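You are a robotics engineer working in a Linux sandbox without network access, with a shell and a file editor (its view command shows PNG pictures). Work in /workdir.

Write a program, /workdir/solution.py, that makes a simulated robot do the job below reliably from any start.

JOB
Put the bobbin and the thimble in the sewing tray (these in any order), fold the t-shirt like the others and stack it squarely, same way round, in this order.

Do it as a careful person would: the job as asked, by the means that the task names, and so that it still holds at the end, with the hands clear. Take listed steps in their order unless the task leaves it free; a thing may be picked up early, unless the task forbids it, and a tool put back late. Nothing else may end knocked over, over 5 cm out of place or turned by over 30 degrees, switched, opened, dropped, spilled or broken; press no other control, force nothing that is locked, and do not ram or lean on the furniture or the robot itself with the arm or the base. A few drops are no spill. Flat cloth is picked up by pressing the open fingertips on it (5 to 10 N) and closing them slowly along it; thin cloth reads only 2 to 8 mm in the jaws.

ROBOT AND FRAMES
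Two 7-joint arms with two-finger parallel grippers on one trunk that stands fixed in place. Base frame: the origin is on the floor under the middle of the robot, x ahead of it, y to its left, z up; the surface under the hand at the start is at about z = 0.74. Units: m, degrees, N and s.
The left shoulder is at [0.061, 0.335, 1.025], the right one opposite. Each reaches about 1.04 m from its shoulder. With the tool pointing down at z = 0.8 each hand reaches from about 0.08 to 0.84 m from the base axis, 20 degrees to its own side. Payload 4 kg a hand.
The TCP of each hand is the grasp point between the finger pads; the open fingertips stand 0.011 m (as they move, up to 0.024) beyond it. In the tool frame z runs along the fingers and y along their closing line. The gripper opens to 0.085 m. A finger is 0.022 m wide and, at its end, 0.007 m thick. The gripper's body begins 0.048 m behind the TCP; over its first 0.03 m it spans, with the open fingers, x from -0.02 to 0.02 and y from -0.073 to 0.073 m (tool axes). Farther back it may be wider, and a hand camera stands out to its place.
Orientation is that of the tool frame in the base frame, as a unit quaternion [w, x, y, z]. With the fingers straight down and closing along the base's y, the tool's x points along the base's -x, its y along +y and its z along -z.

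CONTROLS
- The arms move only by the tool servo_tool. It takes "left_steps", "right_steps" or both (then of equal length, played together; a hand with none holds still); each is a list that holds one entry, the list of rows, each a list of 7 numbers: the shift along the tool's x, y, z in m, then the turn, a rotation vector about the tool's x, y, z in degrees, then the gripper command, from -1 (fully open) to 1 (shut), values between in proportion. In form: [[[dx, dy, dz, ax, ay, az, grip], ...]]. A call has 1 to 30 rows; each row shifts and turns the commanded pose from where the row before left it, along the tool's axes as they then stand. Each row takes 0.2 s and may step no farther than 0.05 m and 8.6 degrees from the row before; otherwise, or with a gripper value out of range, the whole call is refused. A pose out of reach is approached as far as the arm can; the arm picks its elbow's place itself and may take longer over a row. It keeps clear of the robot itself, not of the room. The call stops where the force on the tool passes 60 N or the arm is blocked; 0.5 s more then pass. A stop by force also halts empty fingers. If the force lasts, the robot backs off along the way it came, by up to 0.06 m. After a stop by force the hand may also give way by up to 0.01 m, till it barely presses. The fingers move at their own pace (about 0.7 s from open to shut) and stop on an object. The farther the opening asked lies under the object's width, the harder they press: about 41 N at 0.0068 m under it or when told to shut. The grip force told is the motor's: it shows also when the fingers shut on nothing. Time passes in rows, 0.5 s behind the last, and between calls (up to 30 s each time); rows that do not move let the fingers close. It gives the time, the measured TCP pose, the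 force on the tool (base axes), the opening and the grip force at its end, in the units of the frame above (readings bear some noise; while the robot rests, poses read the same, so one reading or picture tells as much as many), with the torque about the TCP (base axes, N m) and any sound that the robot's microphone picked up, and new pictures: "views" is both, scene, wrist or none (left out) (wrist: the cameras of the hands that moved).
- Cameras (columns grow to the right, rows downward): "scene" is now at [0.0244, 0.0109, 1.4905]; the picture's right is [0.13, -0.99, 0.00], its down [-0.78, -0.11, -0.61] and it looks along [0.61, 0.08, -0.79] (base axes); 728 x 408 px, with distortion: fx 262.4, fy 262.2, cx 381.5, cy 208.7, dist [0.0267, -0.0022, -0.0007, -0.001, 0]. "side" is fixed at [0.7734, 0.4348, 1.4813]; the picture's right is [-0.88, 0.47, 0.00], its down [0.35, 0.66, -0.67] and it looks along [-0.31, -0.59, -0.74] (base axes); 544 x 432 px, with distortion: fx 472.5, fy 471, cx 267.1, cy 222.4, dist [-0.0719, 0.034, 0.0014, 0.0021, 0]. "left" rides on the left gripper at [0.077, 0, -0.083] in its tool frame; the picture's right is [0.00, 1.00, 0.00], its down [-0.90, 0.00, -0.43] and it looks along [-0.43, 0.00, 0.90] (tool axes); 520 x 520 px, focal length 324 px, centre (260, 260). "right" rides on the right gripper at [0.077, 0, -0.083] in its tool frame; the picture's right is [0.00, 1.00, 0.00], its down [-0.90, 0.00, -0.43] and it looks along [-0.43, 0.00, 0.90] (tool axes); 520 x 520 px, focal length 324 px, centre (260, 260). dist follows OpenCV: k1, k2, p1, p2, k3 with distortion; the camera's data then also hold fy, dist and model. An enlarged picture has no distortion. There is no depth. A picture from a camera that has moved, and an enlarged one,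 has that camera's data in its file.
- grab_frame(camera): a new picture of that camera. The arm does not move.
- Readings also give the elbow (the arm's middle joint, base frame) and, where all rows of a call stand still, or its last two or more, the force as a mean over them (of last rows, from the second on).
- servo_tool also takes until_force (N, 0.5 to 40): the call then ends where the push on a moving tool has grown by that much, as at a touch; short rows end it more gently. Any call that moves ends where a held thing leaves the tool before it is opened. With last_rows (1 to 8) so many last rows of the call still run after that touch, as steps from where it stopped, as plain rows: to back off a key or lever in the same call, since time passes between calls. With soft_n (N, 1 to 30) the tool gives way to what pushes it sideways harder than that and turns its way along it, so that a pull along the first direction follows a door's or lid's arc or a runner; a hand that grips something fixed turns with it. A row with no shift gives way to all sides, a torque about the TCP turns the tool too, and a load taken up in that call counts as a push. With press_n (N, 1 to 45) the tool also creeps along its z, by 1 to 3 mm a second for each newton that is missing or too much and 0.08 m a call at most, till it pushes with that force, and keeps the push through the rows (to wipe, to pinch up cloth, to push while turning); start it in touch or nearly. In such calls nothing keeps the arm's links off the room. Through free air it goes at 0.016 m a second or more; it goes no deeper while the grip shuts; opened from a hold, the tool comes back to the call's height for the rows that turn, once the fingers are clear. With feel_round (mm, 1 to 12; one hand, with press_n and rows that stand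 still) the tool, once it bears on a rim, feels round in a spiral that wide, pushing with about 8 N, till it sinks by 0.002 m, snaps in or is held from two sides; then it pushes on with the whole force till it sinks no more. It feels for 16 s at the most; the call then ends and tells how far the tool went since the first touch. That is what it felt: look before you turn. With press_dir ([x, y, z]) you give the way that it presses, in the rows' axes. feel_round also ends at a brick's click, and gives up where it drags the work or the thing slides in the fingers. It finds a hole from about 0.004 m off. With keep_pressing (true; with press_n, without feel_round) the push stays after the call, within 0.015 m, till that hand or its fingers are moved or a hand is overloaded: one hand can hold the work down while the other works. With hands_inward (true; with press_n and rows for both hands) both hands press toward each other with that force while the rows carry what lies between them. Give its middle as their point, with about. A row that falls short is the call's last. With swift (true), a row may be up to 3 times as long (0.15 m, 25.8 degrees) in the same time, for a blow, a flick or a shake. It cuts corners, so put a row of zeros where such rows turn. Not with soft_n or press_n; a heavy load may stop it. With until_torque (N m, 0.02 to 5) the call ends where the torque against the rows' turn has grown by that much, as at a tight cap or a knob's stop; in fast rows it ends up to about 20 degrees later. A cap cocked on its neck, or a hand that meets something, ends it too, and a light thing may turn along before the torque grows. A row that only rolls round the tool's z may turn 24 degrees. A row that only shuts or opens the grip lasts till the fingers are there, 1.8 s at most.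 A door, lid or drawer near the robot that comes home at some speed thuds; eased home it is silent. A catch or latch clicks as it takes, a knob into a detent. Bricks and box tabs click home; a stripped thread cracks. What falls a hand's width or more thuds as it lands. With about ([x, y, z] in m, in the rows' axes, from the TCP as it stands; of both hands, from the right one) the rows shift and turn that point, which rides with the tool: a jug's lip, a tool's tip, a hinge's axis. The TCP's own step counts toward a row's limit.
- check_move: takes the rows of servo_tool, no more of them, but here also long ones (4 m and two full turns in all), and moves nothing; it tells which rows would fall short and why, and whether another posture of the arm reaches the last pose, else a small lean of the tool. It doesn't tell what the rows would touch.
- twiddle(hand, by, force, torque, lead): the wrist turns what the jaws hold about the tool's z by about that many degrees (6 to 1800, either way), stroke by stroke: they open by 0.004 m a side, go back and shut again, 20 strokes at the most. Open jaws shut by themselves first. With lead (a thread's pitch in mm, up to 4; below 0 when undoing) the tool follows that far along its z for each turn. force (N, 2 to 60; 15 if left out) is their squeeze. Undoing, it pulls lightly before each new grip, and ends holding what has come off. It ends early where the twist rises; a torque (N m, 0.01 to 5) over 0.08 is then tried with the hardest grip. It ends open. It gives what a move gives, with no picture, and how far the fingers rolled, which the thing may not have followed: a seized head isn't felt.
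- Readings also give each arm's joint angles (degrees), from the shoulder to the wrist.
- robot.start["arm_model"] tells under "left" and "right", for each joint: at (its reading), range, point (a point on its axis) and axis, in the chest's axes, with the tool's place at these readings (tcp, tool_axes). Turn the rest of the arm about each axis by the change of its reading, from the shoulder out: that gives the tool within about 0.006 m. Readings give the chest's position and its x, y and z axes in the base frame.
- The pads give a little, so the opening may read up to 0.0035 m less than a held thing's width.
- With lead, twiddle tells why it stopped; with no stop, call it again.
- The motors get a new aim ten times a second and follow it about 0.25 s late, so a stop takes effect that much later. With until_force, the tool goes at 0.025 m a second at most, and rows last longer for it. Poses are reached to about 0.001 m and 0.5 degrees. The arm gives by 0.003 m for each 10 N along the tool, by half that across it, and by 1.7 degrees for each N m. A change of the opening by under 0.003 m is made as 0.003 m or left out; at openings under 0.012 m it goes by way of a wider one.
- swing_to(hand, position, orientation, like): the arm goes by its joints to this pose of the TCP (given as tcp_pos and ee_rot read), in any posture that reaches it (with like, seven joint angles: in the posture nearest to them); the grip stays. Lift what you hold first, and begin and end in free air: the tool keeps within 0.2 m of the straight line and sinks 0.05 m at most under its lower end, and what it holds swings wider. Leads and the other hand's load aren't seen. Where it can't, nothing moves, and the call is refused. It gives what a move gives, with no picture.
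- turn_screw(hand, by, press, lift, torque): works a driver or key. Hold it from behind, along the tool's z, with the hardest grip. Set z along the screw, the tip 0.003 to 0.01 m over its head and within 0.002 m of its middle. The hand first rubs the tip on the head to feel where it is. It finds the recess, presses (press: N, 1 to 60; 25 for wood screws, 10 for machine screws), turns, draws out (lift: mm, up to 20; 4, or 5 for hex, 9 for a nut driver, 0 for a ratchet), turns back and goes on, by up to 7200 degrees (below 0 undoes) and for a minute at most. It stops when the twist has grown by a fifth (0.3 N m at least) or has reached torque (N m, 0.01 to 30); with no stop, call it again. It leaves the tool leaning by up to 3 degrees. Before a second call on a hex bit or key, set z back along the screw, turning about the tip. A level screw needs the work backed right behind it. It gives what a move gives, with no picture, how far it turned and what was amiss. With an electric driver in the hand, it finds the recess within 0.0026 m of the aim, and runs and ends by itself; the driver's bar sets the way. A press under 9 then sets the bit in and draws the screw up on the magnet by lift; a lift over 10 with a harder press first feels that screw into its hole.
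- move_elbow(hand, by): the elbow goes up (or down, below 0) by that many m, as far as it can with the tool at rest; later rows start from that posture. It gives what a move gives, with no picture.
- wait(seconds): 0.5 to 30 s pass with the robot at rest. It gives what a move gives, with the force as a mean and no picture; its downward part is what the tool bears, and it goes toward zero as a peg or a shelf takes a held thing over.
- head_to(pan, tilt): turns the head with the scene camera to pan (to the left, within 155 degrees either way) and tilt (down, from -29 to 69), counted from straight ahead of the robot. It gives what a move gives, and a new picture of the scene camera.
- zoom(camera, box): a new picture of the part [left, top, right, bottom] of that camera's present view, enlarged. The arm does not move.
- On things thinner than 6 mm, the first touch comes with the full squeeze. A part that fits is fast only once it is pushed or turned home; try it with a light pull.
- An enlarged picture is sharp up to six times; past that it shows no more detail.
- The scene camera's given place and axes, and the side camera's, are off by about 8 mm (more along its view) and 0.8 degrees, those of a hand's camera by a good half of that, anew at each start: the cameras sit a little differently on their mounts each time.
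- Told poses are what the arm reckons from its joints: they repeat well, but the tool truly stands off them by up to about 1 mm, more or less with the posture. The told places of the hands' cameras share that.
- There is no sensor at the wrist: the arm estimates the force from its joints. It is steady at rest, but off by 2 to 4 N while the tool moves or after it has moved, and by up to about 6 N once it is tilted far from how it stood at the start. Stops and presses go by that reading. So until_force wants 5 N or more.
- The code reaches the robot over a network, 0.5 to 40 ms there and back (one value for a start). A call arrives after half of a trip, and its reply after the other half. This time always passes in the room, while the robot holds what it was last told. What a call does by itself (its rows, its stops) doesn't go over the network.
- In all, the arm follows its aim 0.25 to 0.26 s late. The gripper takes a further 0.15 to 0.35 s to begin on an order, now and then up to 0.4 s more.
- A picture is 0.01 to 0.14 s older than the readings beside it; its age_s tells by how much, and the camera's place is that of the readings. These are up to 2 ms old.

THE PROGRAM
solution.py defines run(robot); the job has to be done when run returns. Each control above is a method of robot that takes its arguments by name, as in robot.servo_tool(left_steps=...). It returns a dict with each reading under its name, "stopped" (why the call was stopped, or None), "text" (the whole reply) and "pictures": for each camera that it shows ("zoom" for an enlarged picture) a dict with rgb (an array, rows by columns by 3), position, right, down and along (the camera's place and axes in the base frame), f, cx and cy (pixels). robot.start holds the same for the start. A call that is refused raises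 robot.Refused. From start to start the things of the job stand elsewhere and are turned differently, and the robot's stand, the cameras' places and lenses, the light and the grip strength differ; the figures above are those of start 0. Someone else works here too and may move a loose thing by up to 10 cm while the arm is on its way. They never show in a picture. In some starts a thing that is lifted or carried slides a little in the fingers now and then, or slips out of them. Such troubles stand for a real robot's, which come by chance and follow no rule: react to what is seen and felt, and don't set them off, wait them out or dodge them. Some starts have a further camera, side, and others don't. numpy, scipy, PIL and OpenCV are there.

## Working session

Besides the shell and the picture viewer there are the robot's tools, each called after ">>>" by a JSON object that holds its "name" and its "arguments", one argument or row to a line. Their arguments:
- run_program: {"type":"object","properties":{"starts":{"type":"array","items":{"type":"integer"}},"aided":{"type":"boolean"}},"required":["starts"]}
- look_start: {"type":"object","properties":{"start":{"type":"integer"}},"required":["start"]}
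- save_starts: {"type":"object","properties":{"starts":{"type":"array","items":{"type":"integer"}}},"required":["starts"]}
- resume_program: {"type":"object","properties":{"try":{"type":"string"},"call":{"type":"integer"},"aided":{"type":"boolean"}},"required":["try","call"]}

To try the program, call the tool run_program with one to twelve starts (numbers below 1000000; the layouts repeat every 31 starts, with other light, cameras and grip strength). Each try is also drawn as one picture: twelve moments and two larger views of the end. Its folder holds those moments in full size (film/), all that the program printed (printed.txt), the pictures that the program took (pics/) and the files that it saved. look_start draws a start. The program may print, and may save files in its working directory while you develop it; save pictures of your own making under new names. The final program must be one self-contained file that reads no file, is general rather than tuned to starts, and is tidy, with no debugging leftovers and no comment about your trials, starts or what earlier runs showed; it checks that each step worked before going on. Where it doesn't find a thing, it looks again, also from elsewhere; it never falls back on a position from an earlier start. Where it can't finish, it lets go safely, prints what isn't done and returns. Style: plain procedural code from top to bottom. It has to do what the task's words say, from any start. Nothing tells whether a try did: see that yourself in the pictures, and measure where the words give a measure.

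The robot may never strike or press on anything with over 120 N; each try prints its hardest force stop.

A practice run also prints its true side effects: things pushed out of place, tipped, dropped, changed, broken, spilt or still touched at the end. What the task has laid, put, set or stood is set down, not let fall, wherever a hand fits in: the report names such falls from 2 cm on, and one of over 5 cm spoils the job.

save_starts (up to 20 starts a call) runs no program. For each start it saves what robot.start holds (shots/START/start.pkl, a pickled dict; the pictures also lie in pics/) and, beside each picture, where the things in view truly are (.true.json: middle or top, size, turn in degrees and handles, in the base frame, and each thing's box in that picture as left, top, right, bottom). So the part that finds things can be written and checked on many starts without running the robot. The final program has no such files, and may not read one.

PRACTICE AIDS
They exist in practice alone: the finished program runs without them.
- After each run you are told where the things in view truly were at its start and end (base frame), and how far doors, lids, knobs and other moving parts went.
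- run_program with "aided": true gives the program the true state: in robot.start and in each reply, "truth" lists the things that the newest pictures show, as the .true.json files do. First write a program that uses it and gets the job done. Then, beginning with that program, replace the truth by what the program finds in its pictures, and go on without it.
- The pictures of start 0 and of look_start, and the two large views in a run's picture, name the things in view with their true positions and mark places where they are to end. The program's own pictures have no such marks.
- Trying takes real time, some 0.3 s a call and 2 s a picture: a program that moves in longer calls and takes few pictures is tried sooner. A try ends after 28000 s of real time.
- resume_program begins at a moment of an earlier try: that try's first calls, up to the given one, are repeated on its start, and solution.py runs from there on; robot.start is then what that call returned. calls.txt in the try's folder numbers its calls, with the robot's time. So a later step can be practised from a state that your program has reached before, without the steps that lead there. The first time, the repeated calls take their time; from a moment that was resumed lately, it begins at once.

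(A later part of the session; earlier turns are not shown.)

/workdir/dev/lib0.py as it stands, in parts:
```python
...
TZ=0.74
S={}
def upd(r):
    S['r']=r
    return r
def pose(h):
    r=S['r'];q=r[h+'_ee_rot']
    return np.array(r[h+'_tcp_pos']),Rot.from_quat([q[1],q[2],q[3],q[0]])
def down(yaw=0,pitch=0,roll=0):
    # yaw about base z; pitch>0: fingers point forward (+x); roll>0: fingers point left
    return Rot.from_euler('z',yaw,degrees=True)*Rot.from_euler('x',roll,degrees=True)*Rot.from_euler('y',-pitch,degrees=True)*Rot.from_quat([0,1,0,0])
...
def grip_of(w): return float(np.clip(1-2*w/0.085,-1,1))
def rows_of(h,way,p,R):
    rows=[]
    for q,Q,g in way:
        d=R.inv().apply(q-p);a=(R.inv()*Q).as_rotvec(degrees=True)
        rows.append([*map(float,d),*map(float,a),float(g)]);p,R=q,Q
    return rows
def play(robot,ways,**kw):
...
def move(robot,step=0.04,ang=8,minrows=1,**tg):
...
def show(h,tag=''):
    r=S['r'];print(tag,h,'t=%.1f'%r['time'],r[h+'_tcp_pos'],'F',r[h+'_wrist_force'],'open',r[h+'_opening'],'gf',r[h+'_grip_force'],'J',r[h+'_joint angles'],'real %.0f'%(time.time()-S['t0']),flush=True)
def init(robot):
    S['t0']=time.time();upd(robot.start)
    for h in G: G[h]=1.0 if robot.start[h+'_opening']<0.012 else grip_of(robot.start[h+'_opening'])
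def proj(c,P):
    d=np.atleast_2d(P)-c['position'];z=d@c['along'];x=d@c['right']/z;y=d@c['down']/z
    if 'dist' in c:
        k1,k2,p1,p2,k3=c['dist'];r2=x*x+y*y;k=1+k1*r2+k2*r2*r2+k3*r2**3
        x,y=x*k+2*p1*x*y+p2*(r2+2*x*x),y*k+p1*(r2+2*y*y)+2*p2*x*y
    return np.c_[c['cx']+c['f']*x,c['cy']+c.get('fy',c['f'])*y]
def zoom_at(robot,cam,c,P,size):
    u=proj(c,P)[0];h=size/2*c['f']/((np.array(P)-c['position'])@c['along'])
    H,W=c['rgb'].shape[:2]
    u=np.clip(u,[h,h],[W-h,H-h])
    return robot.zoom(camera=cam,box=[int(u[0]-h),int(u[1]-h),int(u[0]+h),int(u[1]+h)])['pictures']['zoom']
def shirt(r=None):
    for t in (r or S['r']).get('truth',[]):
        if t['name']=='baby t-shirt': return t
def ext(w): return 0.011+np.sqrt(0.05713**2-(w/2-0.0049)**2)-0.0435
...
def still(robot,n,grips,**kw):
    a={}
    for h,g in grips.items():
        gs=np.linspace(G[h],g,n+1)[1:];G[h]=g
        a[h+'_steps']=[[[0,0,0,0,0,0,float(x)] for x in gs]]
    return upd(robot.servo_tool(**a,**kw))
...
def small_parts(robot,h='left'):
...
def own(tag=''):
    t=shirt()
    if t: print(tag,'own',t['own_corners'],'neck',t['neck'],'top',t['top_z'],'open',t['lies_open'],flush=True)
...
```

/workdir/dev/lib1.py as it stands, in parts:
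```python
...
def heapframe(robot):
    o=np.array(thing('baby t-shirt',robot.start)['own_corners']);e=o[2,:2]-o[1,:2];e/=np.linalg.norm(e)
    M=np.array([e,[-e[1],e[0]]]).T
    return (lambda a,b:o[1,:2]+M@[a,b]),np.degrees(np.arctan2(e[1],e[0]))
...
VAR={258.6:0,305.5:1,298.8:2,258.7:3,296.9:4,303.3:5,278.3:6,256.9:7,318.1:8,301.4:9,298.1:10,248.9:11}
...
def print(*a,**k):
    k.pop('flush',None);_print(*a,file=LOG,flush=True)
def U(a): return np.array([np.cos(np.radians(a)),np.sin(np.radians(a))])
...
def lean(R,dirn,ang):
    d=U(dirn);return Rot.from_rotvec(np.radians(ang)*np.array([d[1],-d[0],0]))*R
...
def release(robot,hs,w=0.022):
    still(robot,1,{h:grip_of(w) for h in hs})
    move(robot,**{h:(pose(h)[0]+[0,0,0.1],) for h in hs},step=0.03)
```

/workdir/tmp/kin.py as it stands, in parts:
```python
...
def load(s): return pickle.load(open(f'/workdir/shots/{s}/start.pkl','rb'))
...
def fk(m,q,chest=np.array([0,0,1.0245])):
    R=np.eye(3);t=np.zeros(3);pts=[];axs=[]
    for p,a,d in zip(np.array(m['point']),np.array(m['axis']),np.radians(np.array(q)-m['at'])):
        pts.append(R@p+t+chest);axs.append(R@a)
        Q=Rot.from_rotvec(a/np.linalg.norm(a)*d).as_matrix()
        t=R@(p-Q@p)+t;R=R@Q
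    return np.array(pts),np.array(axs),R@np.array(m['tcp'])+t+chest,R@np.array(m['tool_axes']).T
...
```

View /workdir/tmp/a.png

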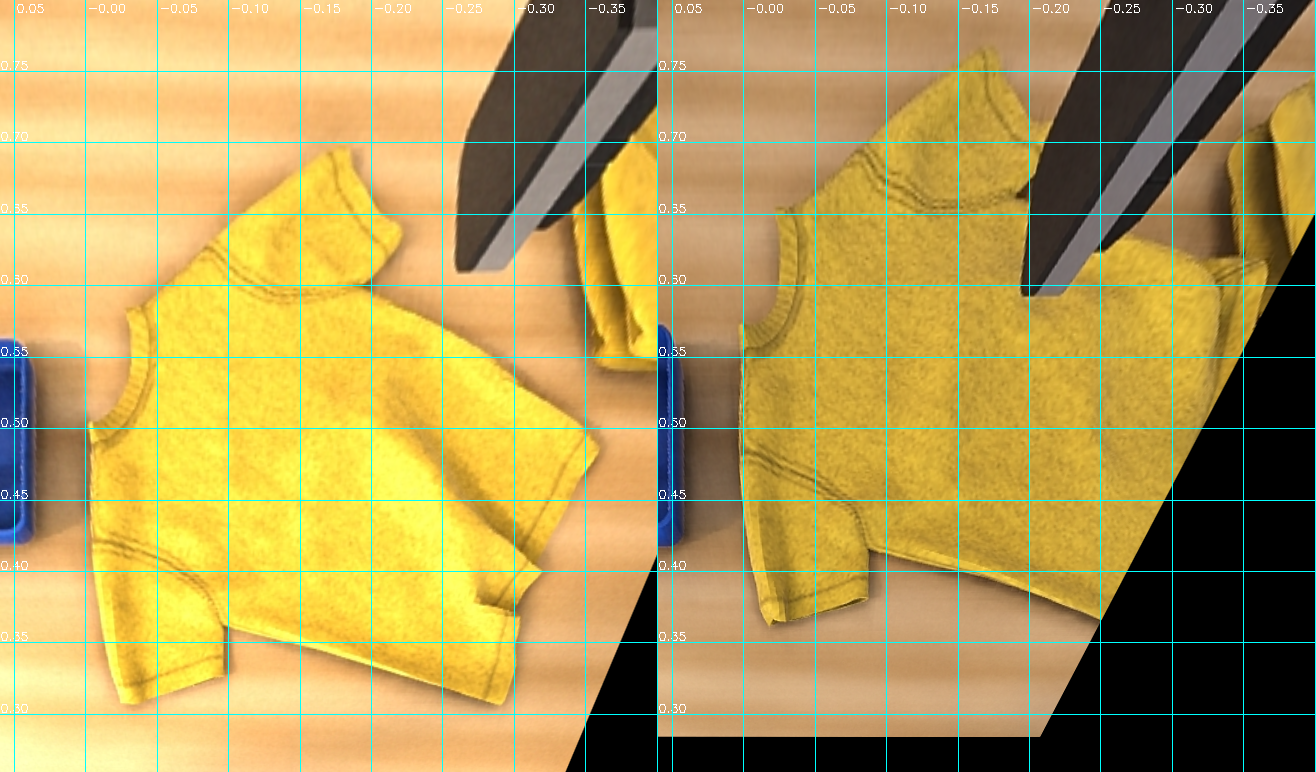

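```bash
cd /workdir && cat > dev/k1.py <<'EOF'
import pickle
REC=[]
def rec(tag):
    r=S['r'];REC.append((tag,{k:r[k] for k in r if k not in('pictures','truth','arm_model')}))
    print(tag,'t=%.1f'%r['time'],'R',r['right_tcp_pos'],r['right_elbow'],r['right_joint angles'],'| L',r['left_tcp_pos'],r['left_elbow'],r['left_joint angles'])
def chk(robot,**tg):
    a={}
    for h,(p,R) in tg.items(): a[h+'_steps']=[rows_of(h,[(np.array(p),R,-1)],*pose(h))]
    try:
        r=robot.check_move(**a);print('CHECK',tg.keys(),{k:v for k,v in r.items() if k!='pictures'})
    except robot.Refused as e: print('REF',e)
def run(robot):
    init(robot);rec('start')
    move(robot,left=([0.4,0.35,1.1],down(0)));rec('lpark')
    upd(robot.move_elbow(hand='right',by=0.2));print(S['r']['text']);rec('elbow up')
    for k in range(2):
      for p in ([0.5,-0.27,1.15],[0.77,-0.27,1.15],[0.6,-0.27,0.95],[0.45,-0.27,0.85],[0.3,-0.27,0.85],[0.3,-0.1,0.85],[0.35,-0.35,1.05],[0.6,-0.42,0.87],[0.6,-0.1,0.87],[0.45,-0.27,1.05]):
        move(robot,right=(p,down(0)));rec('mv')
    upd(robot.move_elbow(hand='right',by=0.2));rec('elbow up')
    for y in(-45,-90,-180,-90,0,25):
        move(robot,right=(None,down(y)));rec('yaw%d'%y)
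    move(robot,right=(None,down(0)))
    for a,d in((40,0),(40,90),(40,-90),(30,180)):
        move(robot,right=([0.45,-0.2,0.9],lean(down(0),d,a)));rec('lean%d %d'%(a,d))
    move(robot,right=([0.5,-0.2,0.9],down(0)));rec('mv')
    chk(robot,right=([0.5,-0.2,0.9],down(70)))
    chk(robot,right=([0.95,-0.2,0.9],down(0)))
    chk(robot,right=([0.4,0.3,1.1],down(0)))
    for d in(0.2,0.16,0.14,0.12,0.1,0.08):
        chk(robot,left=([0.5,-0.2+d,0.9],down(0)))
    move(robot,left=([0.5,0.0,0.9],down(0),1),right=(None,None,1));rec('near')
    for d in(0.16,0.14,0.12,0.1,0.08):
        chk(robot,left=([0.5,-0.2+d,0.9],down(0)))
    for d in(0.16,0.12,0.08,0.05):
        chk(robot,left=([0.5,-0.2+d,0.9],lean(down(0),-90,25)))
    pickle.dump(REC,open('rec.pkl','wb'))
EOF
cat dev/lib0.py dev/lib1.py dev/k1.py > solution.py
```

```text
(no output)
```

>>> {"name": "run_program", "arguments": {
  "starts": [24],
  "aided": true
}}

```text
start 24: the program ran to its end; ended at 77 s after 54 calls; force stops 0; side effects: none; picture: runs/013_start24/film.png
truly, at the start (base frame, m): bobbin middle [0.526, -0.02, 0.759], turned 74.0 degrees; tee tray top [0.482, 0.09, 0.744], turned 0.0 degrees; thimble middle [0.277, -0.133, 0.751], turned -174.0 degrees; baby t-shirt middle [0.555, -0.17, 0.763], its own corners (two of the hem, then the upper outer ends) [[0.618, -0.208, 0.775], [0.469, -0.236, 0.742], [0.524, -0.078, 0.741], [0.634, -0.188, 0.767]], the middle of its top edge [0.628, -0.203, 0.742], 25% lying open; sewing tray middle [0.482, 0.09, 0.754], turned 0.0 degrees; reel divider middle [0.443, 0.24, 0.771], turned 0.0 degrees; end cheek middle [0.405, 0.225, 0.771], turned 0.0 degrees; reel divider middle [0.481, 0.24, 0.771], turned 0.0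 degrees; end cheek middle [0.519, 0.225, 0.771], turned 0.0 degrees; reel divider middle [0.367, 0.24, 0.771], turned 0.0 degrees; reel divider middle [0.557, 0.24, 0.771], turned 0.0 degrees; upright holder middle [0.462, 0.24, 0.747], turned 0.0 degrees; folded baby t-shirt middle [0.621, -0.421, 0.77], turned -85.0 degrees; folded baby t-shirt middle [0.631, -0.414, 0.75], turned -88.0 degrees
truly, at the end (base frame, m): bobbin middle [0.526, -0.02, 0.759], turned 74.0 degrees; tee tray top [0.482, 0.09, 0.744], turned 0.0 degrees; thimble middle [0.277, -0.133, 0.751], turned -174.0 degrees; baby t-shirt middle [0.555, -0.17, 0.763], its own corners (two of the hem, then the upper outer ends) [[0.618, -0.208, 0.775], [0.469, -0.236, 0.742], [0.524, -0.078, 0.741], [0.634, -0.188, 0.767]], the middle of its top edge [0.628, -0.203, 0.742], 25% lying open; sewing tray middle [0.482, 0.09, 0.754], turned 0.0 degrees; end cheek middle [0.519, 0.225, 0.771], turned 0.0 degrees; reel divider middle [0.481, 0.24, 0.771], turned 0.0 degrees; reel divider middle [0.443, 0.24, 0.771], turned 0.0 degrees; reel divider middle [0.557, 0.24, 0.771], turned 0.0 degrees; folded baby t-shirt middle [0.621, -0.421, 0.77], turned -85.0 degrees; end cheek middle [0.405, 0.225, 0.771], turned 0.0 degrees; upright holder middle [0.462, 0.24, 0.747], turned 0.0 degrees; folded baby t-shirt middle [0.631, -0.414, 0.75], turned -88.0 degrees; reel divider middle [0.367, 0.24, 0.771], turned 0.0 degrees
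```

```bash
cd /workdir && cut -c1-420 runs/013_start24/log.txt | sed 's/| L.*//' 
```

```text
start t=0.0 R [0.4765, -0.2608, 1.0748] [0.245, -0.475, 1.374] [-35.5, 34.8, -80.1, 81.7, 34.1, 91.1, 138.4] 
lpark t=3.0 R [0.4766, -0.2608, 1.0748] [0.245, -0.475, 1.374] [-35.4, 34.8, -80.1, 81.6, 34.1, 91.1, 138.4] 
time: 5.8
left_tcp_pos: [0.4, 0.35, 1.0997]
left_ee_rot: [0.0, 0.0, 1.0, 0.001]
left_wrist_force: [0.6, -1.8, -1.2]
left_ft_torque: [0.52, -0.04, -0.24]
left_opening: 0.0851
left_grip_force: 0.0
left_joint angles: [-53.1, 8.9, -57.5, 91.3, 7.6, 84.0, 175.1]
left_elbow: [0.0889, 0.383, 1.4411]
right_tcp_pos: [0.4765, -0.2606, 1.0744]
right_ee_rot: [0.0, -0.001, 1.0, 0.001]
right_wrist_force: [-0.3, -0.1, -0.7]
right_ft_torque: [0.1, 0.01, -0.1]
right_opening: 0.0851
right_grip_force: 0.0
right_joint angles: [-3.6, 16.4, -17.6, 82.7, 4.9, 81.6, 166.1]
right_elbow: [0.176, -0.343, 1.429]
right hand out of reach, approached as far as the arm can: row 1
chest position: [0.0, -0.0, 1.0249]
chest axes: [[1.0, 0.0, 0.0], [0.0, 1.0, 0.0], [0.0, 0.0, 1.0]]
head pan, tilt: [-6.5, 58.7]
elbow up t=5.8 R [0.4765, -0.2606, 1.0744] [0.176, -0.343, 1.429] [-3.6, 16.4, -17.6, 82.7, 4.9, 81.6, 166.1] 
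mv t=6.7 R [0.4993, -0.2706, 1.1504] [0.195, -0.344, 1.4229] [-3.7, 19.0, -17.4, 65.1, 5.5, 96.4, 167.9] 
mv t=8.7 R [0.6441, -0.2707, 1.1488] [0.3659, -0.306, 1.3119] [5.4, 46.9, -1.4, 15.4, 1.0, 117.4, 174.2] 
mv t=10.6 R [0.5989, -0.271, 0.9511] [0.3091, -0.336, 1.3641] [-0.1, 36.4, -11.3, 73.6, 7.1, 70.6, 168.2] 
mv t=12.1 R [0.4495, -0.2701, 0.8502] [0.2561, -0.34, 1.3971] [-1.2, 28.0, -14.0, 112.4, 10.8, 40.9, 160.8] 
mv t=13.5 R [0.2999, -0.27, 0.8507] [0.1609, -0.3401, 1.4332] [-2.7, 14.2, -18.8, 137.3, 8.4, 29.6, 157.3] 
mv t=15.2 R [0.3006, -0.0999, 0.8491] [0.204, -0.256, 1.413] [29.4, 22.8, -18.1, 123.2, 11.9, 35.7, 124.1] 
STOP stopped in row 8 (right hand): the arm was blocked (upper arm on something outside); the commanded pose is now the measured one
mv t=18.7 R [0.3315, -0.2588, 0.979] [0.1461, -0.4879, 1.4048] [-57.3, 26.1, -95.5, 117.8, 28.8, 67.2, 129.9] 
STOP stopped in row 3 (right hand): the arm was blocked (upper arm on something outside); the commanded pose is now the measured one
mv t=20.4 R [0.3557, -0.2768, 0.9732] [0.1479, -0.474, 1.411] [-54.6, 24.4, -87.7, 116.1, 29.6, 65.7, 134.2] 
mv t=23.3 R [0.6, -0.1006, 0.8699] [0.412, -0.342, 1.2548] [-0.6, 57.6, -55.1, 68.6, 46.0, 75.2, 128.3] 
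mv t=26.2 R [0.4516, -0.2698, 1.0504] [0.212, -0.4692, 1.3918] [-39.7, 30.2, -76.6, 89.7, 29.3, 83.8, 141.5] 
mv t=27.3 R [0.5004, -0.2705, 1.1499] [0.25, -0.4431, 1.383] [-28.1, 32.4, -72.4, 63.5, 31.4, 103.6, 146.8] 
mv t=29.4 R [0.6389, -0.2689, 1.1511] [0.3691, -0.329, 1.311] [1.4, 47.7, -32.4, 16.5, 26.7, 117.9, 168.9] 
mv t=31.2 R [0.6003, -0.2701, 0.9496] [0.3241, -0.394, 1.3461] [-12.3, 40.8, -35.5, 72.8, 23.4, 73.4, 157.0] 
mv t=32.7 R [0.4496, -0.2706, 0.8508] [0.268, -0.397, 1.3838] [-16.2, 31.8, -35.1, 112.0, 26.3, 44.0, 145.4] 
mv t=34.0 R [0.2998, -0.27, 0.8506] [0.1741, -0.3811, 1.427] [-20.7, 17.8, -41.3, 136.9, 22.2, 31.5, 141.7] 
mv t=35.7 R [0.3006, -0.0996, 0.85] [0.238, -0.2871, 1.4039] [15.6, 26.3, -36.5, 122.5, 24.5, 38.7, 111.2] 
STOP stopped in row 8 (right hand): the arm was blocked; the commanded pose is now the measured one
mv t=38.6 R [0.334, -0.2635, 0.9835] [0.1409, -0.488, 1.4069] [-58.9, 25.7, -95.6, 116.9, 28.0, 67.8, 132.2] 
STOP stopped in row 3 (right hand): the arm was blocked (upper arm on something outside); the commanded pose is now the measured one
mv t=40.4 R [0.3558, -0.2802, 0.9789] [0.1409, -0.4742, 1.4121] [-56.5, 23.9, -88.4, 115.4, 28.5, 66.3, 136.3] 
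mv t=42.8 R [0.5999, -0.0998, 0.8699] [0.4119, -0.34, 1.2549] [-0.3, 57.5, -54.7, 68.3, 45.6, 75.2, 128.7] 
mv t=44.9 R [0.45, -0.2707, 1.0504] [0.206, -0.4661, 1.396] [-40.2, 29.1, -75.8, 90.3, 28.3, 82.8, 142.6] 
elbow up t=46.9 R [0.4509, -0.2701, 1.0498] [0.1651, -0.3791, 1.4289] [-21.7, 16.6, -40.0, 90.5, 10.8, 77.1, 160.6] 
yaw-45 t=48.6 R [0.4512, -0.2702, 1.0496] [0.1599, -0.364, 1.432] [-15.5, 15.0, -31.3, 90.8, 8.1, 76.5, 117.9] 
yaw-90 t=50.3 R [0.4508, -0.2701, 1.0501] [0.1572, -0.3532, 1.4341] [-10.2, 14.0, -23.7, 91.0, 5.4, 76.2, 76.2] 
yaw-180 t=53.2 R [0.4506, -0.2702, 1.0503] [0.151, -0.334, 1.436] [0.9, 12.6, -9.7, 91.6, 2.4, 75.8, -11.2] 
yaw-90 t=56.1 R [0.451, -0.2705, 1.0497] [0.156, -0.3521, 1.434] [-9.2, 13.9, -22.6, 91.1, 5.4, 76.1, 76.0] 
yaw0 t=59.0 R [0.4509, -0.2705, 1.0497] [0.162, -0.3749, 1.43] [-20.3, 15.9, -37.9, 90.8, 10.1, 76.6, 161.1] 
yaw25 t=60.4 R [0.4506, -0.2709, 1.0504] [0.1851, -0.4311, 1.414] [-35.6, 23.2, -63.5, 90.2, 20.9, 79.7, 175.4] 
lean40 0 t=64.6 R [0.4494, -0.2004, 0.899] [0.2269, -0.351, 1.41] [-4.7, 24.2, -49.6, 141.4, 108.2, 43.3, 43.5] 
STOP stopped in row 5 (right hand): the arm was blocked (upper arm on something outside); the commanded pose is now the measured one
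lean40 90 t=67.4 R [0.4497, -0.1994, 0.9018] [0.204, -0.4759, 1.3919] [-42.8, 30.0, -68.3, 130.7, 64.6, 19.0, 106.2] 
lean40 -90 t=69.6 R [0.4498, -0.2, 0.9004] [0.364, -0.2541, 1.305] [15.3, 48.8, -43.5, 89.8, 50.7, 95.2, 106.4] 
lean30 180 t=72.4 R [0.4491, -0.1997, 0.8995] [0.399, -0.4179, 1.2579] [-13.2, 57.1, -57.5, 75.8, 26.7, 94.2, 136.9] 
mv t=73.7 R [0.4998, -0.1999, 0.9005] [0.326, -0.4302, 1.3351] [-18.9, 43.2, -60.0, 95.6, 40.8, 65.7, 127.4] 
CHECK dict_keys(['right']) {'stopped': None, 'text': 'every row is in reach', 'every row is in reach': '', 'truth': [{'name': 'bobbin', 'centre': [0.526, -0.02, 0.759], 'size': [0.03, 0.03, 0.038], 'yaw': 74.0, 'tilt': 0, 'foot_top_z': [0.74, 0.778]}, {'name': 'tee tray', 'top': [0.482, 0.09, 0.744], 'size': [0.124, 0.094], 'yaw': 0.0}, {'name': 'thimble', 'centre': [0.277, -0.133, 0.751], 'size': [0.02, 0.02, 0.023]
CHECK dict_keys(['right']) {'stopped': None, 'text': 'right hand would fall short: row 1 (row 1: joint 4 at its end (1 is at the shoulder); short by 0.19 m and 0.0 degrees; no clear posture reaches the last pose from here)', 'right hand would fall short': 'row 1 (row 1: joint 4 at its end (1 is at the shoulder); short by 0.19 m and 0.0 degrees; no clear posture reaches the last pose from here)', 'truth': [{'name': 'b
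CHECK dict_keys(['right']) {'stopped': None, 'text': 'right hand would fall short: row 1 (row 1: joint 4, 6 at its end (1 is at the shoulder); short by 0.098 m and 0.0 degrees; no clear posture reaches the last pose from here; it does with the tool turned by [30.0, 0.0, 0.0] degrees about the base axes)', 'right hand would fall short': 'row 1 (row 1: joint 4, 6 at its end (1 is at the shoulder); short by 0.098 m and 
CHECK dict_keys(['left']) {'stopped': None, 'text': 'every row is in reach', 'every row is in reach': '', 'truth': [{'name': 'bobbin', 'centre': [0.526, -0.02, 0.759], 'size': [0.03, 0.03, 0.038], 'yaw': 74.0, 'tilt': 0, 'foot_top_z': [0.74, 0.778]}, {'name': 'tee tray', 'top': [0.482, 0.09, 0.744], 'size': [0.124, 0.094], 'yaw': 0.0}, {'name': 'thimble', 'centre': [0.277, -0.133, 0.751], 'size': [0.02, 0.02, 0.023],
CHECK dict_keys(['left']) {'stopped': None, 'text': 'every row is in reach', 'every row is in reach': '', 'truth': [{'name': 'bobbin', 'centre': [0.526, -0.02, 0.759], 'size': [0.03, 0.03, 0.038], 'yaw': 74.0, 'tilt': 0, 'foot_top_z': [0.74, 0.778]}, {'name': 'tee tray', 'top': [0.482, 0.09, 0.744], 'size': [0.124, 0.094], 'yaw': 0.0}, {'name': 'thimble', 'centre': [0.277, -0.133, 0.751], 'size': [0.02, 0.02, 0.023],
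CHECK dict_keys(['left']) {'stopped': None, 'text': 'every row is in reach', 'every row is in reach': '', 'truth': [{'name': 'bobbin', 'centre': [0.526, -0.02, 0.759], 'size': [0.03, 0.03, 0.038], 'yaw': 74.0, 'tilt': 0, 'foot_top_z': [0.74, 0.778]}, {'name': 'tee tray', 'top': [0.482, 0.09, 0.744], 'size': [0.124, 0.094], 'yaw': 0.0}, {'name': 'thimble', 'centre': [0.277, -0.133, 0.751], 'size': [0.02, 0.02, 0.023],
CHECK dict_keys(['left']) {'stopped': None, 'text': 'every row is in reach', 'every row is in reach': '', 'truth': [{'name': 'bobbin', 'centre': [0.526, -0.02, 0.759], 'size': [0.03, 0.03, 0.038], 'yaw': 74.0, 'tilt': 0, 'foot_top_z': [0.74, 0.778]}, {'name': 'tee tray', 'top': [0.482, 0.09, 0.744], 'size': [0.124, 0.094], 'yaw': 0.0}, {'name': 'thimble', 'centre': [0.277, -0.133, 0.751], 'size': [0.02, 0.02, 0.023],
CHECK dict_keys(['left']) {'stopped': None, 'text': 'every row is in reach', 'every row is in reach': '', 'truth': [{'name': 'bobbin', 'centre': [0.526, -0.02, 0.759], 'size': [0.03, 0.03, 0.038], 'yaw': 74.0, 'tilt': 0, 'foot_top_z': [0.74, 0.778]}, {'name': 'tee tray', 'top': [0.482, 0.09, 0.744], 'size': [0.124, 0.094], 'yaw': 0.0}, {'name': 'thimble', 'centre': [0.277, -0.133, 0.751], 'size': [0.02, 0.02, 0.023],
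CHECK dict_keys(['left']) {'stopped': None, 'text': 'left hand would fall short: row 1 (row 1: the arm would meet the other arm; short by 0.021 m and 0.0 degrees; no clear posture reaches the last pose from here; it does with the tool turned by [-15.0, 0.0, 0.0] degrees about the base axes)', 'left hand would fall short': 'row 1 (row 1: the arm would meet the other arm; short by 0.021 m and 0.0 degrees; no clear post
near t=76.5 R [0.4998, -0.2002, 0.9007] [0.3249, -0.43, 1.3361] [-18.9, 43.1, -59.9, 95.6, 40.8, 65.7, 127.4] 
CHECK dict_keys(['left']) {'stopped': None, 'text': 'every row is in reach', 'every row is in reach': '', 'truth': [{'name': 'bobbin', 'centre': [0.526, -0.02, 0.759], 'size': [0.03, 0.03, 0.038], 'yaw': 74.0, 'tilt': 0, 'foot_top_z': [0.74, 0.778]}, {'name': 'tee tray', 'top': [0.482, 0.09, 0.744], 'size': [0.124, 0.094], 'yaw': 0.0}, {'name': 'thimble', 'centre': [0.277, -0.133, 0.751], 'size': [0.02, 0.02, 0.023],
CHECK dict_keys(['left']) {'stopped': None, 'text': 'every row is in reach', 'every row is in reach': '', 'truth': [{'name': 'bobbin', 'centre': [0.526, -0.02, 0.759], 'size': [0.03, 0.03, 0.038], 'yaw': 74.0, 'tilt': 0, 'foot_top_z': [0.74, 0.778]}, {'name': 'tee tray', 'top': [0.482, 0.09, 0.744], 'size': [0.124, 0.094], 'yaw': 0.0}, {'name': 'thimble', 'centre': [0.277, -0.133, 0.751], 'size': [0.02, 0.02, 0.023],
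CHECK dict_keys(['left']) {'stopped': None, 'text': 'every row is in reach', 'every row is in reach': '', 'truth': [{'name': 'bobbin', 'centre': [0.526, -0.02, 0.759], 'size': [0.03, 0.03, 0.038], 'yaw': 74.0, 'tilt': 0, 'foot_top_z': [0.74, 0.778]}, {'name': 'tee tray', 'top': [0.482, 0.09, 0.744], 'size': [0.124, 0.094], 'yaw': 0.0}, {'name': 'thimble', 'centre': [0.277, -0.133, 0.751], 'size': [0.02, 0.02, 0.023],
CHECK dict_keys(['left']) {'stopped': None, 'text': 'every row is in reach', 'every row is in reach': '', 'truth': [{'name': 'bobbin', 'centre': [0.526, -0.02, 0.759], 'size': [0.03, 0.03, 0.038], 'yaw': 74.0, 'tilt': 0, 'foot_top_z': [0.74, 0.778]}, {'name': 'tee tray', 'top': [0.482, 0.09, 0.744], 'size': [0.124, 0.094], 'yaw': 0.0}, {'name': 'thimble', 'centre': [0.277, -0.133, 0.751], 'size': [0.02, 0.02, 0.023],
CHECK dict_keys(['left']) {'stopped': None, 'text': 'left hand would fall short: row 1 (row 1: the arm would meet the other arm; short by 0.017 m and 0.0 degrees; no clear posture reaches the last pose from here; it does with the tool turned by [-15.0, 0.0, 0.0] degrees about the base axes)', 'left hand would fall short': 'row 1 (row 1: the arm would meet the other arm; short by 0.017 m and 0.0 degrees; no clear post
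CHECK dict_keys(['left']) {'stopped': None, 'text': 'every row is in reach', 'every row is in reach': '', 'truth': [{'name': 'bobbin', 'centre': [0.526, -0.02, 0.759], 'size': [0.03, 0.03, 0.038], 'yaw': 74.0, 'tilt': 0, 'foot_top_z': [0.74, 0.778]}, {'name': 'tee tray', 'top': [0.482, 0.09, 0.744], 'size': [0.124, 0.094], 'yaw': 0.0}, {'name': 'thimble', 'centre': [0.277, -0.133, 0.751], 'size': [0.02, 0.02, 0.023],
CHECK dict_keys(['left']) {'stopped': None, 'text': 'every row is in reach', 'every row is in reach': '', 'truth': [{'name': 'bobbin', 'centre': [0.526, -0.02, 0.759], 'size': [0.03, 0.03, 0.038], 'yaw': 74.0, 'tilt': 0, 'foot_top_z': [0.74, 0.778]}, {'name': 'tee tray', 'top': [0.482, 0.09, 0.744], 'size': [0.124, 0.094], 'yaw': 0.0}, {'name': 'thimble', 'centre': [0.277, -0.133, 0.751], 'size': [0.02, 0.02, 0.023],
CHECK dict_keys(['left']) {'stopped': None, 'text': 'every row is in reach', 'every row is in reach': '', 'truth': [{'name': 'bobbin', 'centre': [0.526, -0.02, 0.759], 'size': [0.03, 0.03, 0.038], 'yaw': 74.0, 'tilt': 0, 'foot_top_z': [0.74, 0.778]}, {'name': 'tee tray', 'top': [0.482, 0.09, 0.744], 'size': [0.124, 0.094], 'yaw': 0.0}, {'name': 'thimble', 'centre': [0.277, -0.133, 0.751], 'size': [0.02, 0.02, 0.023],
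CHECK dict_keys(['left']) {'stopped': None, 'text': 'every row is in reach', 'every row is in reach': '', 'truth': [{'name': 'bobbin', 'centre': [0.526, -0.02, 0.759], 'size': [0.03, 0.03, 0.038], 'yaw': 74.0, 'tilt': 0, 'foot_top_z': [0.74, 0.778]}, {'name': 'tee tray', 'top': [0.482, 0.09, 0.744], 'size': [0.124, 0.094], 'yaw': 0.0}, {'name': 'thimble', 'centre': [0.277, -0.133, 0.751], 'size': [0.02, 0.02, 0.023],
```

```bash
cd /workdir && grep CHECK runs/013_start24/log.txt | sed "s/'truth'.*//" | cut -c1-140 | awk '{print NR, $0}' | tail -15 | cut -c1-150; cat > tmp/ik.py <<'EOF'
import sys;sys.path.insert(0,'/workdir/tmp')
from kin import *
def jac(m,q):
    P,A,t,R=fk(m,q)
    return np.vstack([np.cross(A,t-P).T,A.T]),t,R,P
def track(m,q,p1,R1,n=30,wrot=1,null=None):
    _,p0,R0,_=jac(m,q);q=np.array(q,float);v=Rot.from_matrix(R1@R0.T).as_rotvec()
    for i in range(1,n+1):
        p=p0+(p1-p0)*i/n;Rt=Rot.from_rotvec(v*i/n).as_matrix()@R0
        for k in range(2):
            J,t,R,P=jac(m,q);e=np.r_[p-t,Rot.from_matrix(Rt@R.T).as_rotvec()]
            Ji=J.T@np.linalg.inv(J@J.T+1e-5*np.eye(6))
            q+=np.degrees(Ji@e)
        if null: q+=(np.eye(7)-Ji@J)@null(q)/n
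    return q,P[3]
if __name__=='__main__':
    m=load(24)['arm_model']['right'];REC=pickle.load(open('runs/013_start24/rec.pkl','rb'))
    np.set_printoptions(precision=1,suppress=True,linewidth=200)
    for (t0,a),(t1,b) in zip(REC,REC[1:]):
        q0=np.array(a['right_joint angles']);q1=np.array(b['right_joint angles'])
        _,_,p1,R1=fk(m,q1);q,el=track(m,q0,p1,R1)
        J,*_=jac(m,q1);nv=np.linalg.svd(J)[2][-1];nv*=np.sign(nv[2])
        print('%-12s dt %.1f'%(t1,b['time']-a['time']),q1,'null err %.1f'%((q1-q)@nv),'elb y %.3f vs %.3f'%(b['right_elbow'][1],el[1]))
EOF
python3 tmp/ik.py
```

```text
4 CHECK dict_keys(['left']) {'stopped': None, 'text': 'every row is in reach', 'every row is in reach': '', 
5 CHECK dict_keys(['left']) {'stopped': None, 'text': 'every row is in reach', 'every row is in reach': '', 
6 CHECK dict_keys(['left']) {'stopped': None, 'text': 'every row is in reach', 'every row is in reach': '', 
7 CHECK dict_keys(['left']) {'stopped': None, 'text': 'every row is in reach', 'every row is in reach': '', 
8 CHECK dict_keys(['left']) {'stopped': None, 'text': 'every row is in reach', 'every row is in reach': '', 
9 CHECK dict_keys(['left']) {'stopped': None, 'text': 'left hand would fall short: row 1 (row 1: the arm would meet the other arm; short by 0.
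10 CHECK dict_keys(['left']) {'stopped': None, 'text': 'every row is in reach', 'every row is in reach': '', 
11 CHECK dict_keys(['left']) {'stopped': None, 'text': 'every row is in reach', 'every row is in reach': '', 
12 CHECK dict_keys(['left']) {'stopped': None, 'text': 'every row is in reach', 'every row is in reach': '', 
13 CHECK dict_keys(['left']) {'stopped': None, 'text': 'every row is in reach', 'every row is in reach': '', 
14 CHECK dict_keys(['left']) {'stopped': None, 'text': 'left hand would fall short: row 1 (row 1: the arm would meet the other arm; short by 0.
15 CHECK dict_keys(['left']) {'stopped': None, 'text': 'every row is in reach', 'every row is in reach': '', 
16 CHECK dict_keys(['left']) {'stopped': None, 'text': 'every row is in reach', 'every row is in reach': '', 
17 CHECK dict_keys(['left']) {'stopped': None, 'text': 'every row is in reach', 'every row is in reach': '', 
18 CHECK dict_keys(['left']) {'stopped': None, 'text': 'every row is in reach', 'every row is in reach': '', 
lpark        dt 3.0 [-35.4  34.8 -80.1  81.6  34.1  91.1 138.4] null err 0.0 elb y -0.475 vs -0.475
elbow up     dt 2.8 [ -3.6  16.4 -17.6  82.7   4.9  81.6 166.1] null err 79.8 elb y -0.343 vs -0.475
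mv           dt 0.9 [ -3.7  19.  -17.4  65.1   5.5  96.4 167.9] null err -0.5 elb y -0.344 vs -0.344
mv           dt 2.0 [  5.4  46.9  -1.4  15.4   1.  117.4 174.2] null err 16.2 elb y -0.306 vs -0.316
mv           dt 1.9 [ -0.1  36.4 -11.3  73.6   7.1  70.6 168.2] null err -12.2 elb y -0.336 vs -0.315
mv           dt 1.5 [ -1.2  28.  -14.  112.4  10.8  40.9 160.8] null err -4.3 elb y -0.340 vs -0.333
mv           dt 1.4 [ -2.7  14.2 -18.8 137.3   8.4  29.6 157.3] null err -2.5 elb y -0.340 vs -0.338
mv           dt 1.7 [ 29.4  22.8 -18.1 123.2  11.9  35.7 124.1] null err 0.8 elb y -0.256 vs -0.257
mv           dt 3.5 [-57.3  26.1 -95.5 117.8  28.8  67.2 129.9] null err -66.1 elb y -0.488 vs -0.335
mv           dt 1.7 [-54.6  24.4 -87.7 116.1  29.6  65.7 134.2] null err 6.1 elb y -0.474 vs -0.489
mv           dt 2.9 [ -0.6  57.6 -55.1  68.6  46.   75.2 128.3] null err 1.3 elb y -0.342 vs -0.343
mv           dt 2.9 [-39.7  30.2 -76.6  89.7  29.3  83.8 141.5] null err -1.8 elb y -0.469 vs -0.466
mv           dt 1.1 [-28.1  32.4 -72.4  63.5  31.4 103.6 146.8] null err 0.6 elb y -0.443 vs -0.443
mv           dt 2.1 [  1.4  47.7 -32.4  16.5  26.7 117.9 168.9] null err 35.5 elb y -0.329 vs -0.344
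mv           dt 1.8 [-12.3  40.8 -35.5  72.8  23.4  73.4 157. ] null err 0.2 elb y -0.394 vs -0.395
mv           dt 1.5 [-16.2  31.8 -35.1 112.   26.3  44.  145.4] null err -0.7 elb y -0.397 vs -0.396
mv           dt 1.3 [-20.7  17.8 -41.3 136.9  22.2  31.5 141.7] null err -1.5 elb y -0.381 vs -0.379
mv           dt 1.7 [ 15.6  26.3 -36.5 122.5  24.5  38.7 111.2] null err 1.4 elb y -0.287 vs -0.289
mv           dt 2.9 [-58.9  25.7 -95.6 116.9  28.   67.8 132.2] null err -58.4 elb y -0.488 vs -0.341
mv           dt 1.8 [-56.5  23.9 -88.4 115.4  28.5  66.3 136.3] null err 5.9 elb y -0.474 vs -0.488
mv           dt 2.4 [ -0.3  57.5 -54.7  68.3  45.6  75.2 128.7] null err 1.2 elb y -0.340 vs -0.341
mv           dt 2.1 [-40.2  29.1 -75.8  90.3  28.3  82.8 142.6] null err -0.7 elb y -0.466 vs -0.465
elbow up     dt 2.0 [-21.7  16.6 -40.   90.5  10.8  77.1 160.6] null err 47.7 elb y -0.379 vs -0.466
yaw-45       dt 1.7 [-15.5  15.  -31.3  90.8   8.1  76.5 117.9] null err 0.1 elb y -0.364 vs -0.365
yaw-90       dt 1.7 [-10.2  14.  -23.7  91.    5.4  76.2  76.2] null err 0.2 elb y -0.353 vs -0.354
yaw-180      dt 2.9 [  0.9  12.6  -9.7  91.6   2.4  75.8 -11.2] null err 0.7 elb y -0.334 vs -0.335
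yaw-90       dt 2.9 [ -9.2  13.9 -22.6  91.1   5.4  76.1  76. ] null err 0.6 elb y -0.352 vs -0.352
yaw0         dt 2.9 [-20.3  15.9 -37.9  90.8  10.1  76.6 161.1] null err 0.5 elb y -0.375 vs -0.376
yaw25        dt 1.4 [-35.6  23.2 -63.5  90.2  20.9  79.7 175.4] null err -27.5 elb y -0.431 vs -0.385
lean40 0     dt 4.2 [ -4.7  24.2 -49.6 141.4 108.2  43.3  43.5] null err -22.4 elb y -0.351 vs -0.320
lean40 90    dt 2.8 [-42.8  30.  -68.3 130.7  64.6  19.  106.2] null err -4.5 elb y -0.476 vs -0.469
lean40 -90   dt 2.2 [ 15.3  48.8 -43.5  89.8  50.7  95.2 106.4] null err 3.0 elb y -0.254 vs -0.258
lean30 180   dt 2.8 [-13.2  57.1 -57.5  75.8  26.7  94.2 136.9] null err 1.0 elb y -0.418 vs -0.420
mv           dt 1.3 [-18.9  43.2 -60.   95.6  40.8  65.7 127.4] null err -1.8 elb y -0.430 vs -0.427
near         dt 2.8 [-18.9  43.1 -59.9  95.6  40.8  65.7 127.4] null err 0.1 elb y -0.430 vs -0.430
```

```bash
cd /workdir && cat > dev/lib2.py <<'EOF'
def P3(p,z): return np.array([p[0],p[1],z])
def pinch(robot,h,p,R,w=0.02,force=7,z=TZ,views=None,high=0.09):
    g=grip_of(w);ax=R.apply([0,0,1]);tip=P3(p,z)
    move(robot,**{h:[(tip-ax*high,R,g)]})
    move(robot,**{h:[(tip-ax*(ext(w)+0.005),R,g)]},step=0.025)
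    kw={'views':views} if views else {}
    still(robot,2,{h:g},press_n=force,**kw)
    still(robot,1,{h:1.0},press_n=force);show(h,'closed')
def pinch2(robot,T,w=0.02,force=7,high=0.09):
    g=grip_of(w);tip={h:P3(t[0],t[2] if len(t)>2 else TZ) for h,t in T.items()};ax={h:t[1].apply([0,0,1]) for h,t in T.items()}
    move(robot,**{h:(tip[h]-ax[h]*high,T[h][1],g) for h in T})
    move(robot,**{h:(tip[h]-ax[h]*(ext(w)+0.005),T[h][1],g) for h in T},step=0.025)
    still(robot,2,{h:g for h in T},press_n=force)
    still(robot,1,{h:1.0 for h in T},press_n=force)
    for h in T: show(h,'closed')
def frame(c,a): return lambda t,s:np.array(c)+(s-0.16)*U(a)+t*U(a-90)
def tipway(tip,R,g=1.0): return (np.array(tip)-R.apply([0,0,0.022]),R,g)
def snap(robot,c,tag):
    move(robot,right=([0.42,-0.37,1.0],down(-40),-1),left=([c[0]-0.09,c[1]+0.02,1.08],down(0),-1),step=0.05,views='wrist')
    ci=S['r']['pictures']['left'];cv2.imwrite(tag+'.png',ortho(ci,c,0.26))
    if 'side' in robot.start['pictures']:
        z=zoom_at(robot,'side',robot.start['pictures']['side'],[c[0],c[1],TZ],0.42);cv2.imwrite(tag+'_side.png',z['rgb'][...,::-1])
    own(tag)
def ortho(ci,c,r,res=0.001,z=0.748):
    xs=np.arange(c[0]+r,c[0]-r,-res);ys=np.arange(c[1]+r,c[1]-r,-res)
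    X,Y=np.meshgrid(xs,ys,indexing='ij')
    u=proj(ci,np.c_[X.ravel(),Y.ravel(),np.full(X.size,z)]).astype(np.float32)
    im=cv2.remap(ci['rgb'][...,::-1].copy(),u[:,0].reshape(X.shape),u[:,1].reshape(X.shape),cv2.INTER_LINEAR)
    for k in range(10,im.shape[0],50):
        for j in range(10,im.shape[0],50): cv2.circle(im,(k,j),1,(255,0,0),-1)
    return im
def fold_way(p0,p1,yaw0,yaw1,hk,n,tilt0,tilt1,z1=0.012,z0=0.003,add=0.0):
    d=np.array(p1)-p0;r=np.linalg.norm(d)/2;a=np.degrees(np.arctan2(d[1],d[0]));way=[]
    for i in range(1,n+1):
        f=i/n;ph=np.pi*f
        tip=P3(p0+d*(1-np.cos(ph))/2,TZ+z0+(z1-z0)*f+(hk*r+add)*np.sin(ph))
        way.append(tipway(tip,lean(down(yaw0+(yaw1-yaw0)*f),a,tilt0+(tilt1-tilt0)*f)))
    return way
def tipxy(h):
    p,R=pose(h);return (p+R.apply([0,0,0.022]))[:2]
EOF
cat > dev/e2.py <<'EOF'
def run(robot):
    init(robot)
    v=VAR[robot.start['pictures']['scene']['f']]
    H,hy=heapframe(robot)
    print('variant',v,time.strftime('%X'))
    robot.move_elbow(hand='right',by=0.2)
    upd(robot.move_elbow(hand='left',by=0.2))
    move(robot,right=([0.42,-0.38,1.0],down(-45)))
    small_parts(robot)
    yl=hy+13-90
    pinch(robot,'left',H(0.168,0.011)+0.010*U(hy-77)+0.006*U(hy+190),lean(down(yl),yl,8),w=0.02)
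    move(robot,left=(pose('left')[0]+[0,0.01,0.02],lean(down(yl),-90,15)),step=0.02)
    yr=hy-39-90
    pinch(robot,'right',H(0.002,0.003)+0.006*U(hy-39)+0.010*U(hy-129),down(yr),w=0.02)
    move(robot,right=([0.47,-0.25,0.95],down(-35)),left=([0.5,-0.04,0.95],down(0)),step=0.04)
    a=78;c=np.array([0.455,-0.135]);F=frame(c,a)
    gp={'left':(-0.189,0.240),'right':(-0.109,0.008)};yaws={'left':5,'right':-20}
    ends={h:F(*gp[h]) for h in gp}
    dr=[180,180,a+90,a+90,180,180,a+90,a+90,180,180][v]
    shape=[1.6,1.0,1.6,1.0,2.2,1.6,1.6,1.3,1.3,1.6][v];D=0.47;Hh=0.385
    d=U(dr)
    def at(s): return {h:tipway(P3(ends[h]-d*D*(1-s),TZ+0.012+Hh*(1-s)**shape),lean(down(yaws[h]),0,45-30*s)) for h in ends}
    move(robot,**at(0),step=0.04);move(robot,**at(0),minrows=2)
    n=22
    play(robot,{h:[at((i+1)/n)[h] for i in range(n)] for h in ends},views='scene');own('laid')
    for h in ends: show(h)
    f=[0.078,0.078,0.07,0.07,0.07,0.062,0.062,0.07,0.07,0.07][v]
    hk=[0.7,0.9,0.7,0.9,0.5,0.7,0.9,0.7,0.7,0.7][v]
    t1=[-20,-20,-20,-20,-20,-20,-20,0,-35,-20][v]
    z1=[0.012]*9+[0.003];z1=z1[v]
    play(robot,{h:fold_way(ends[h],F(-2*f-gp[h][0],gp[h][1]),yaws[h],yaws[h],hk,14,15,t1,z0=0.012,z1=z1) for h in ends})
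    release(robot,('left','right'));snap(robot,c,'s1')
    o=np.array(shirt()['own_corners'])[:,:2]
    T={'left':(o[3]+0.010*U(a+90-20)+0.006*U(a+150),down(a-90+30)),'right':(o[0]+0.008*U(a+90)+0.010*U(a),down(a-90-10))}
    yaws={'left':a-60,'right':a-100}
    pinch2(robot,T)
    p={h:tipxy(h) for h in T};r={'left':0.189-f,'right':0.111-f}
    play(robot,{h:fold_way(p[h],p[h]+2*r[h]*U(a+90),yaws[h],yaws[h]-(50 if h=='left' else 0)*0,hk,14,0,t1,z1=z1+0.004) for h in T})
    release(robot,('left','right'));snap(robot,c,'s2')
    print('end',time.strftime('%X'),S['r']['time'])
EOF
cat dev/lib0.py dev/lib1.py dev/lib2.py dev/e2.py > solution.py
```

```text
(no output)
```

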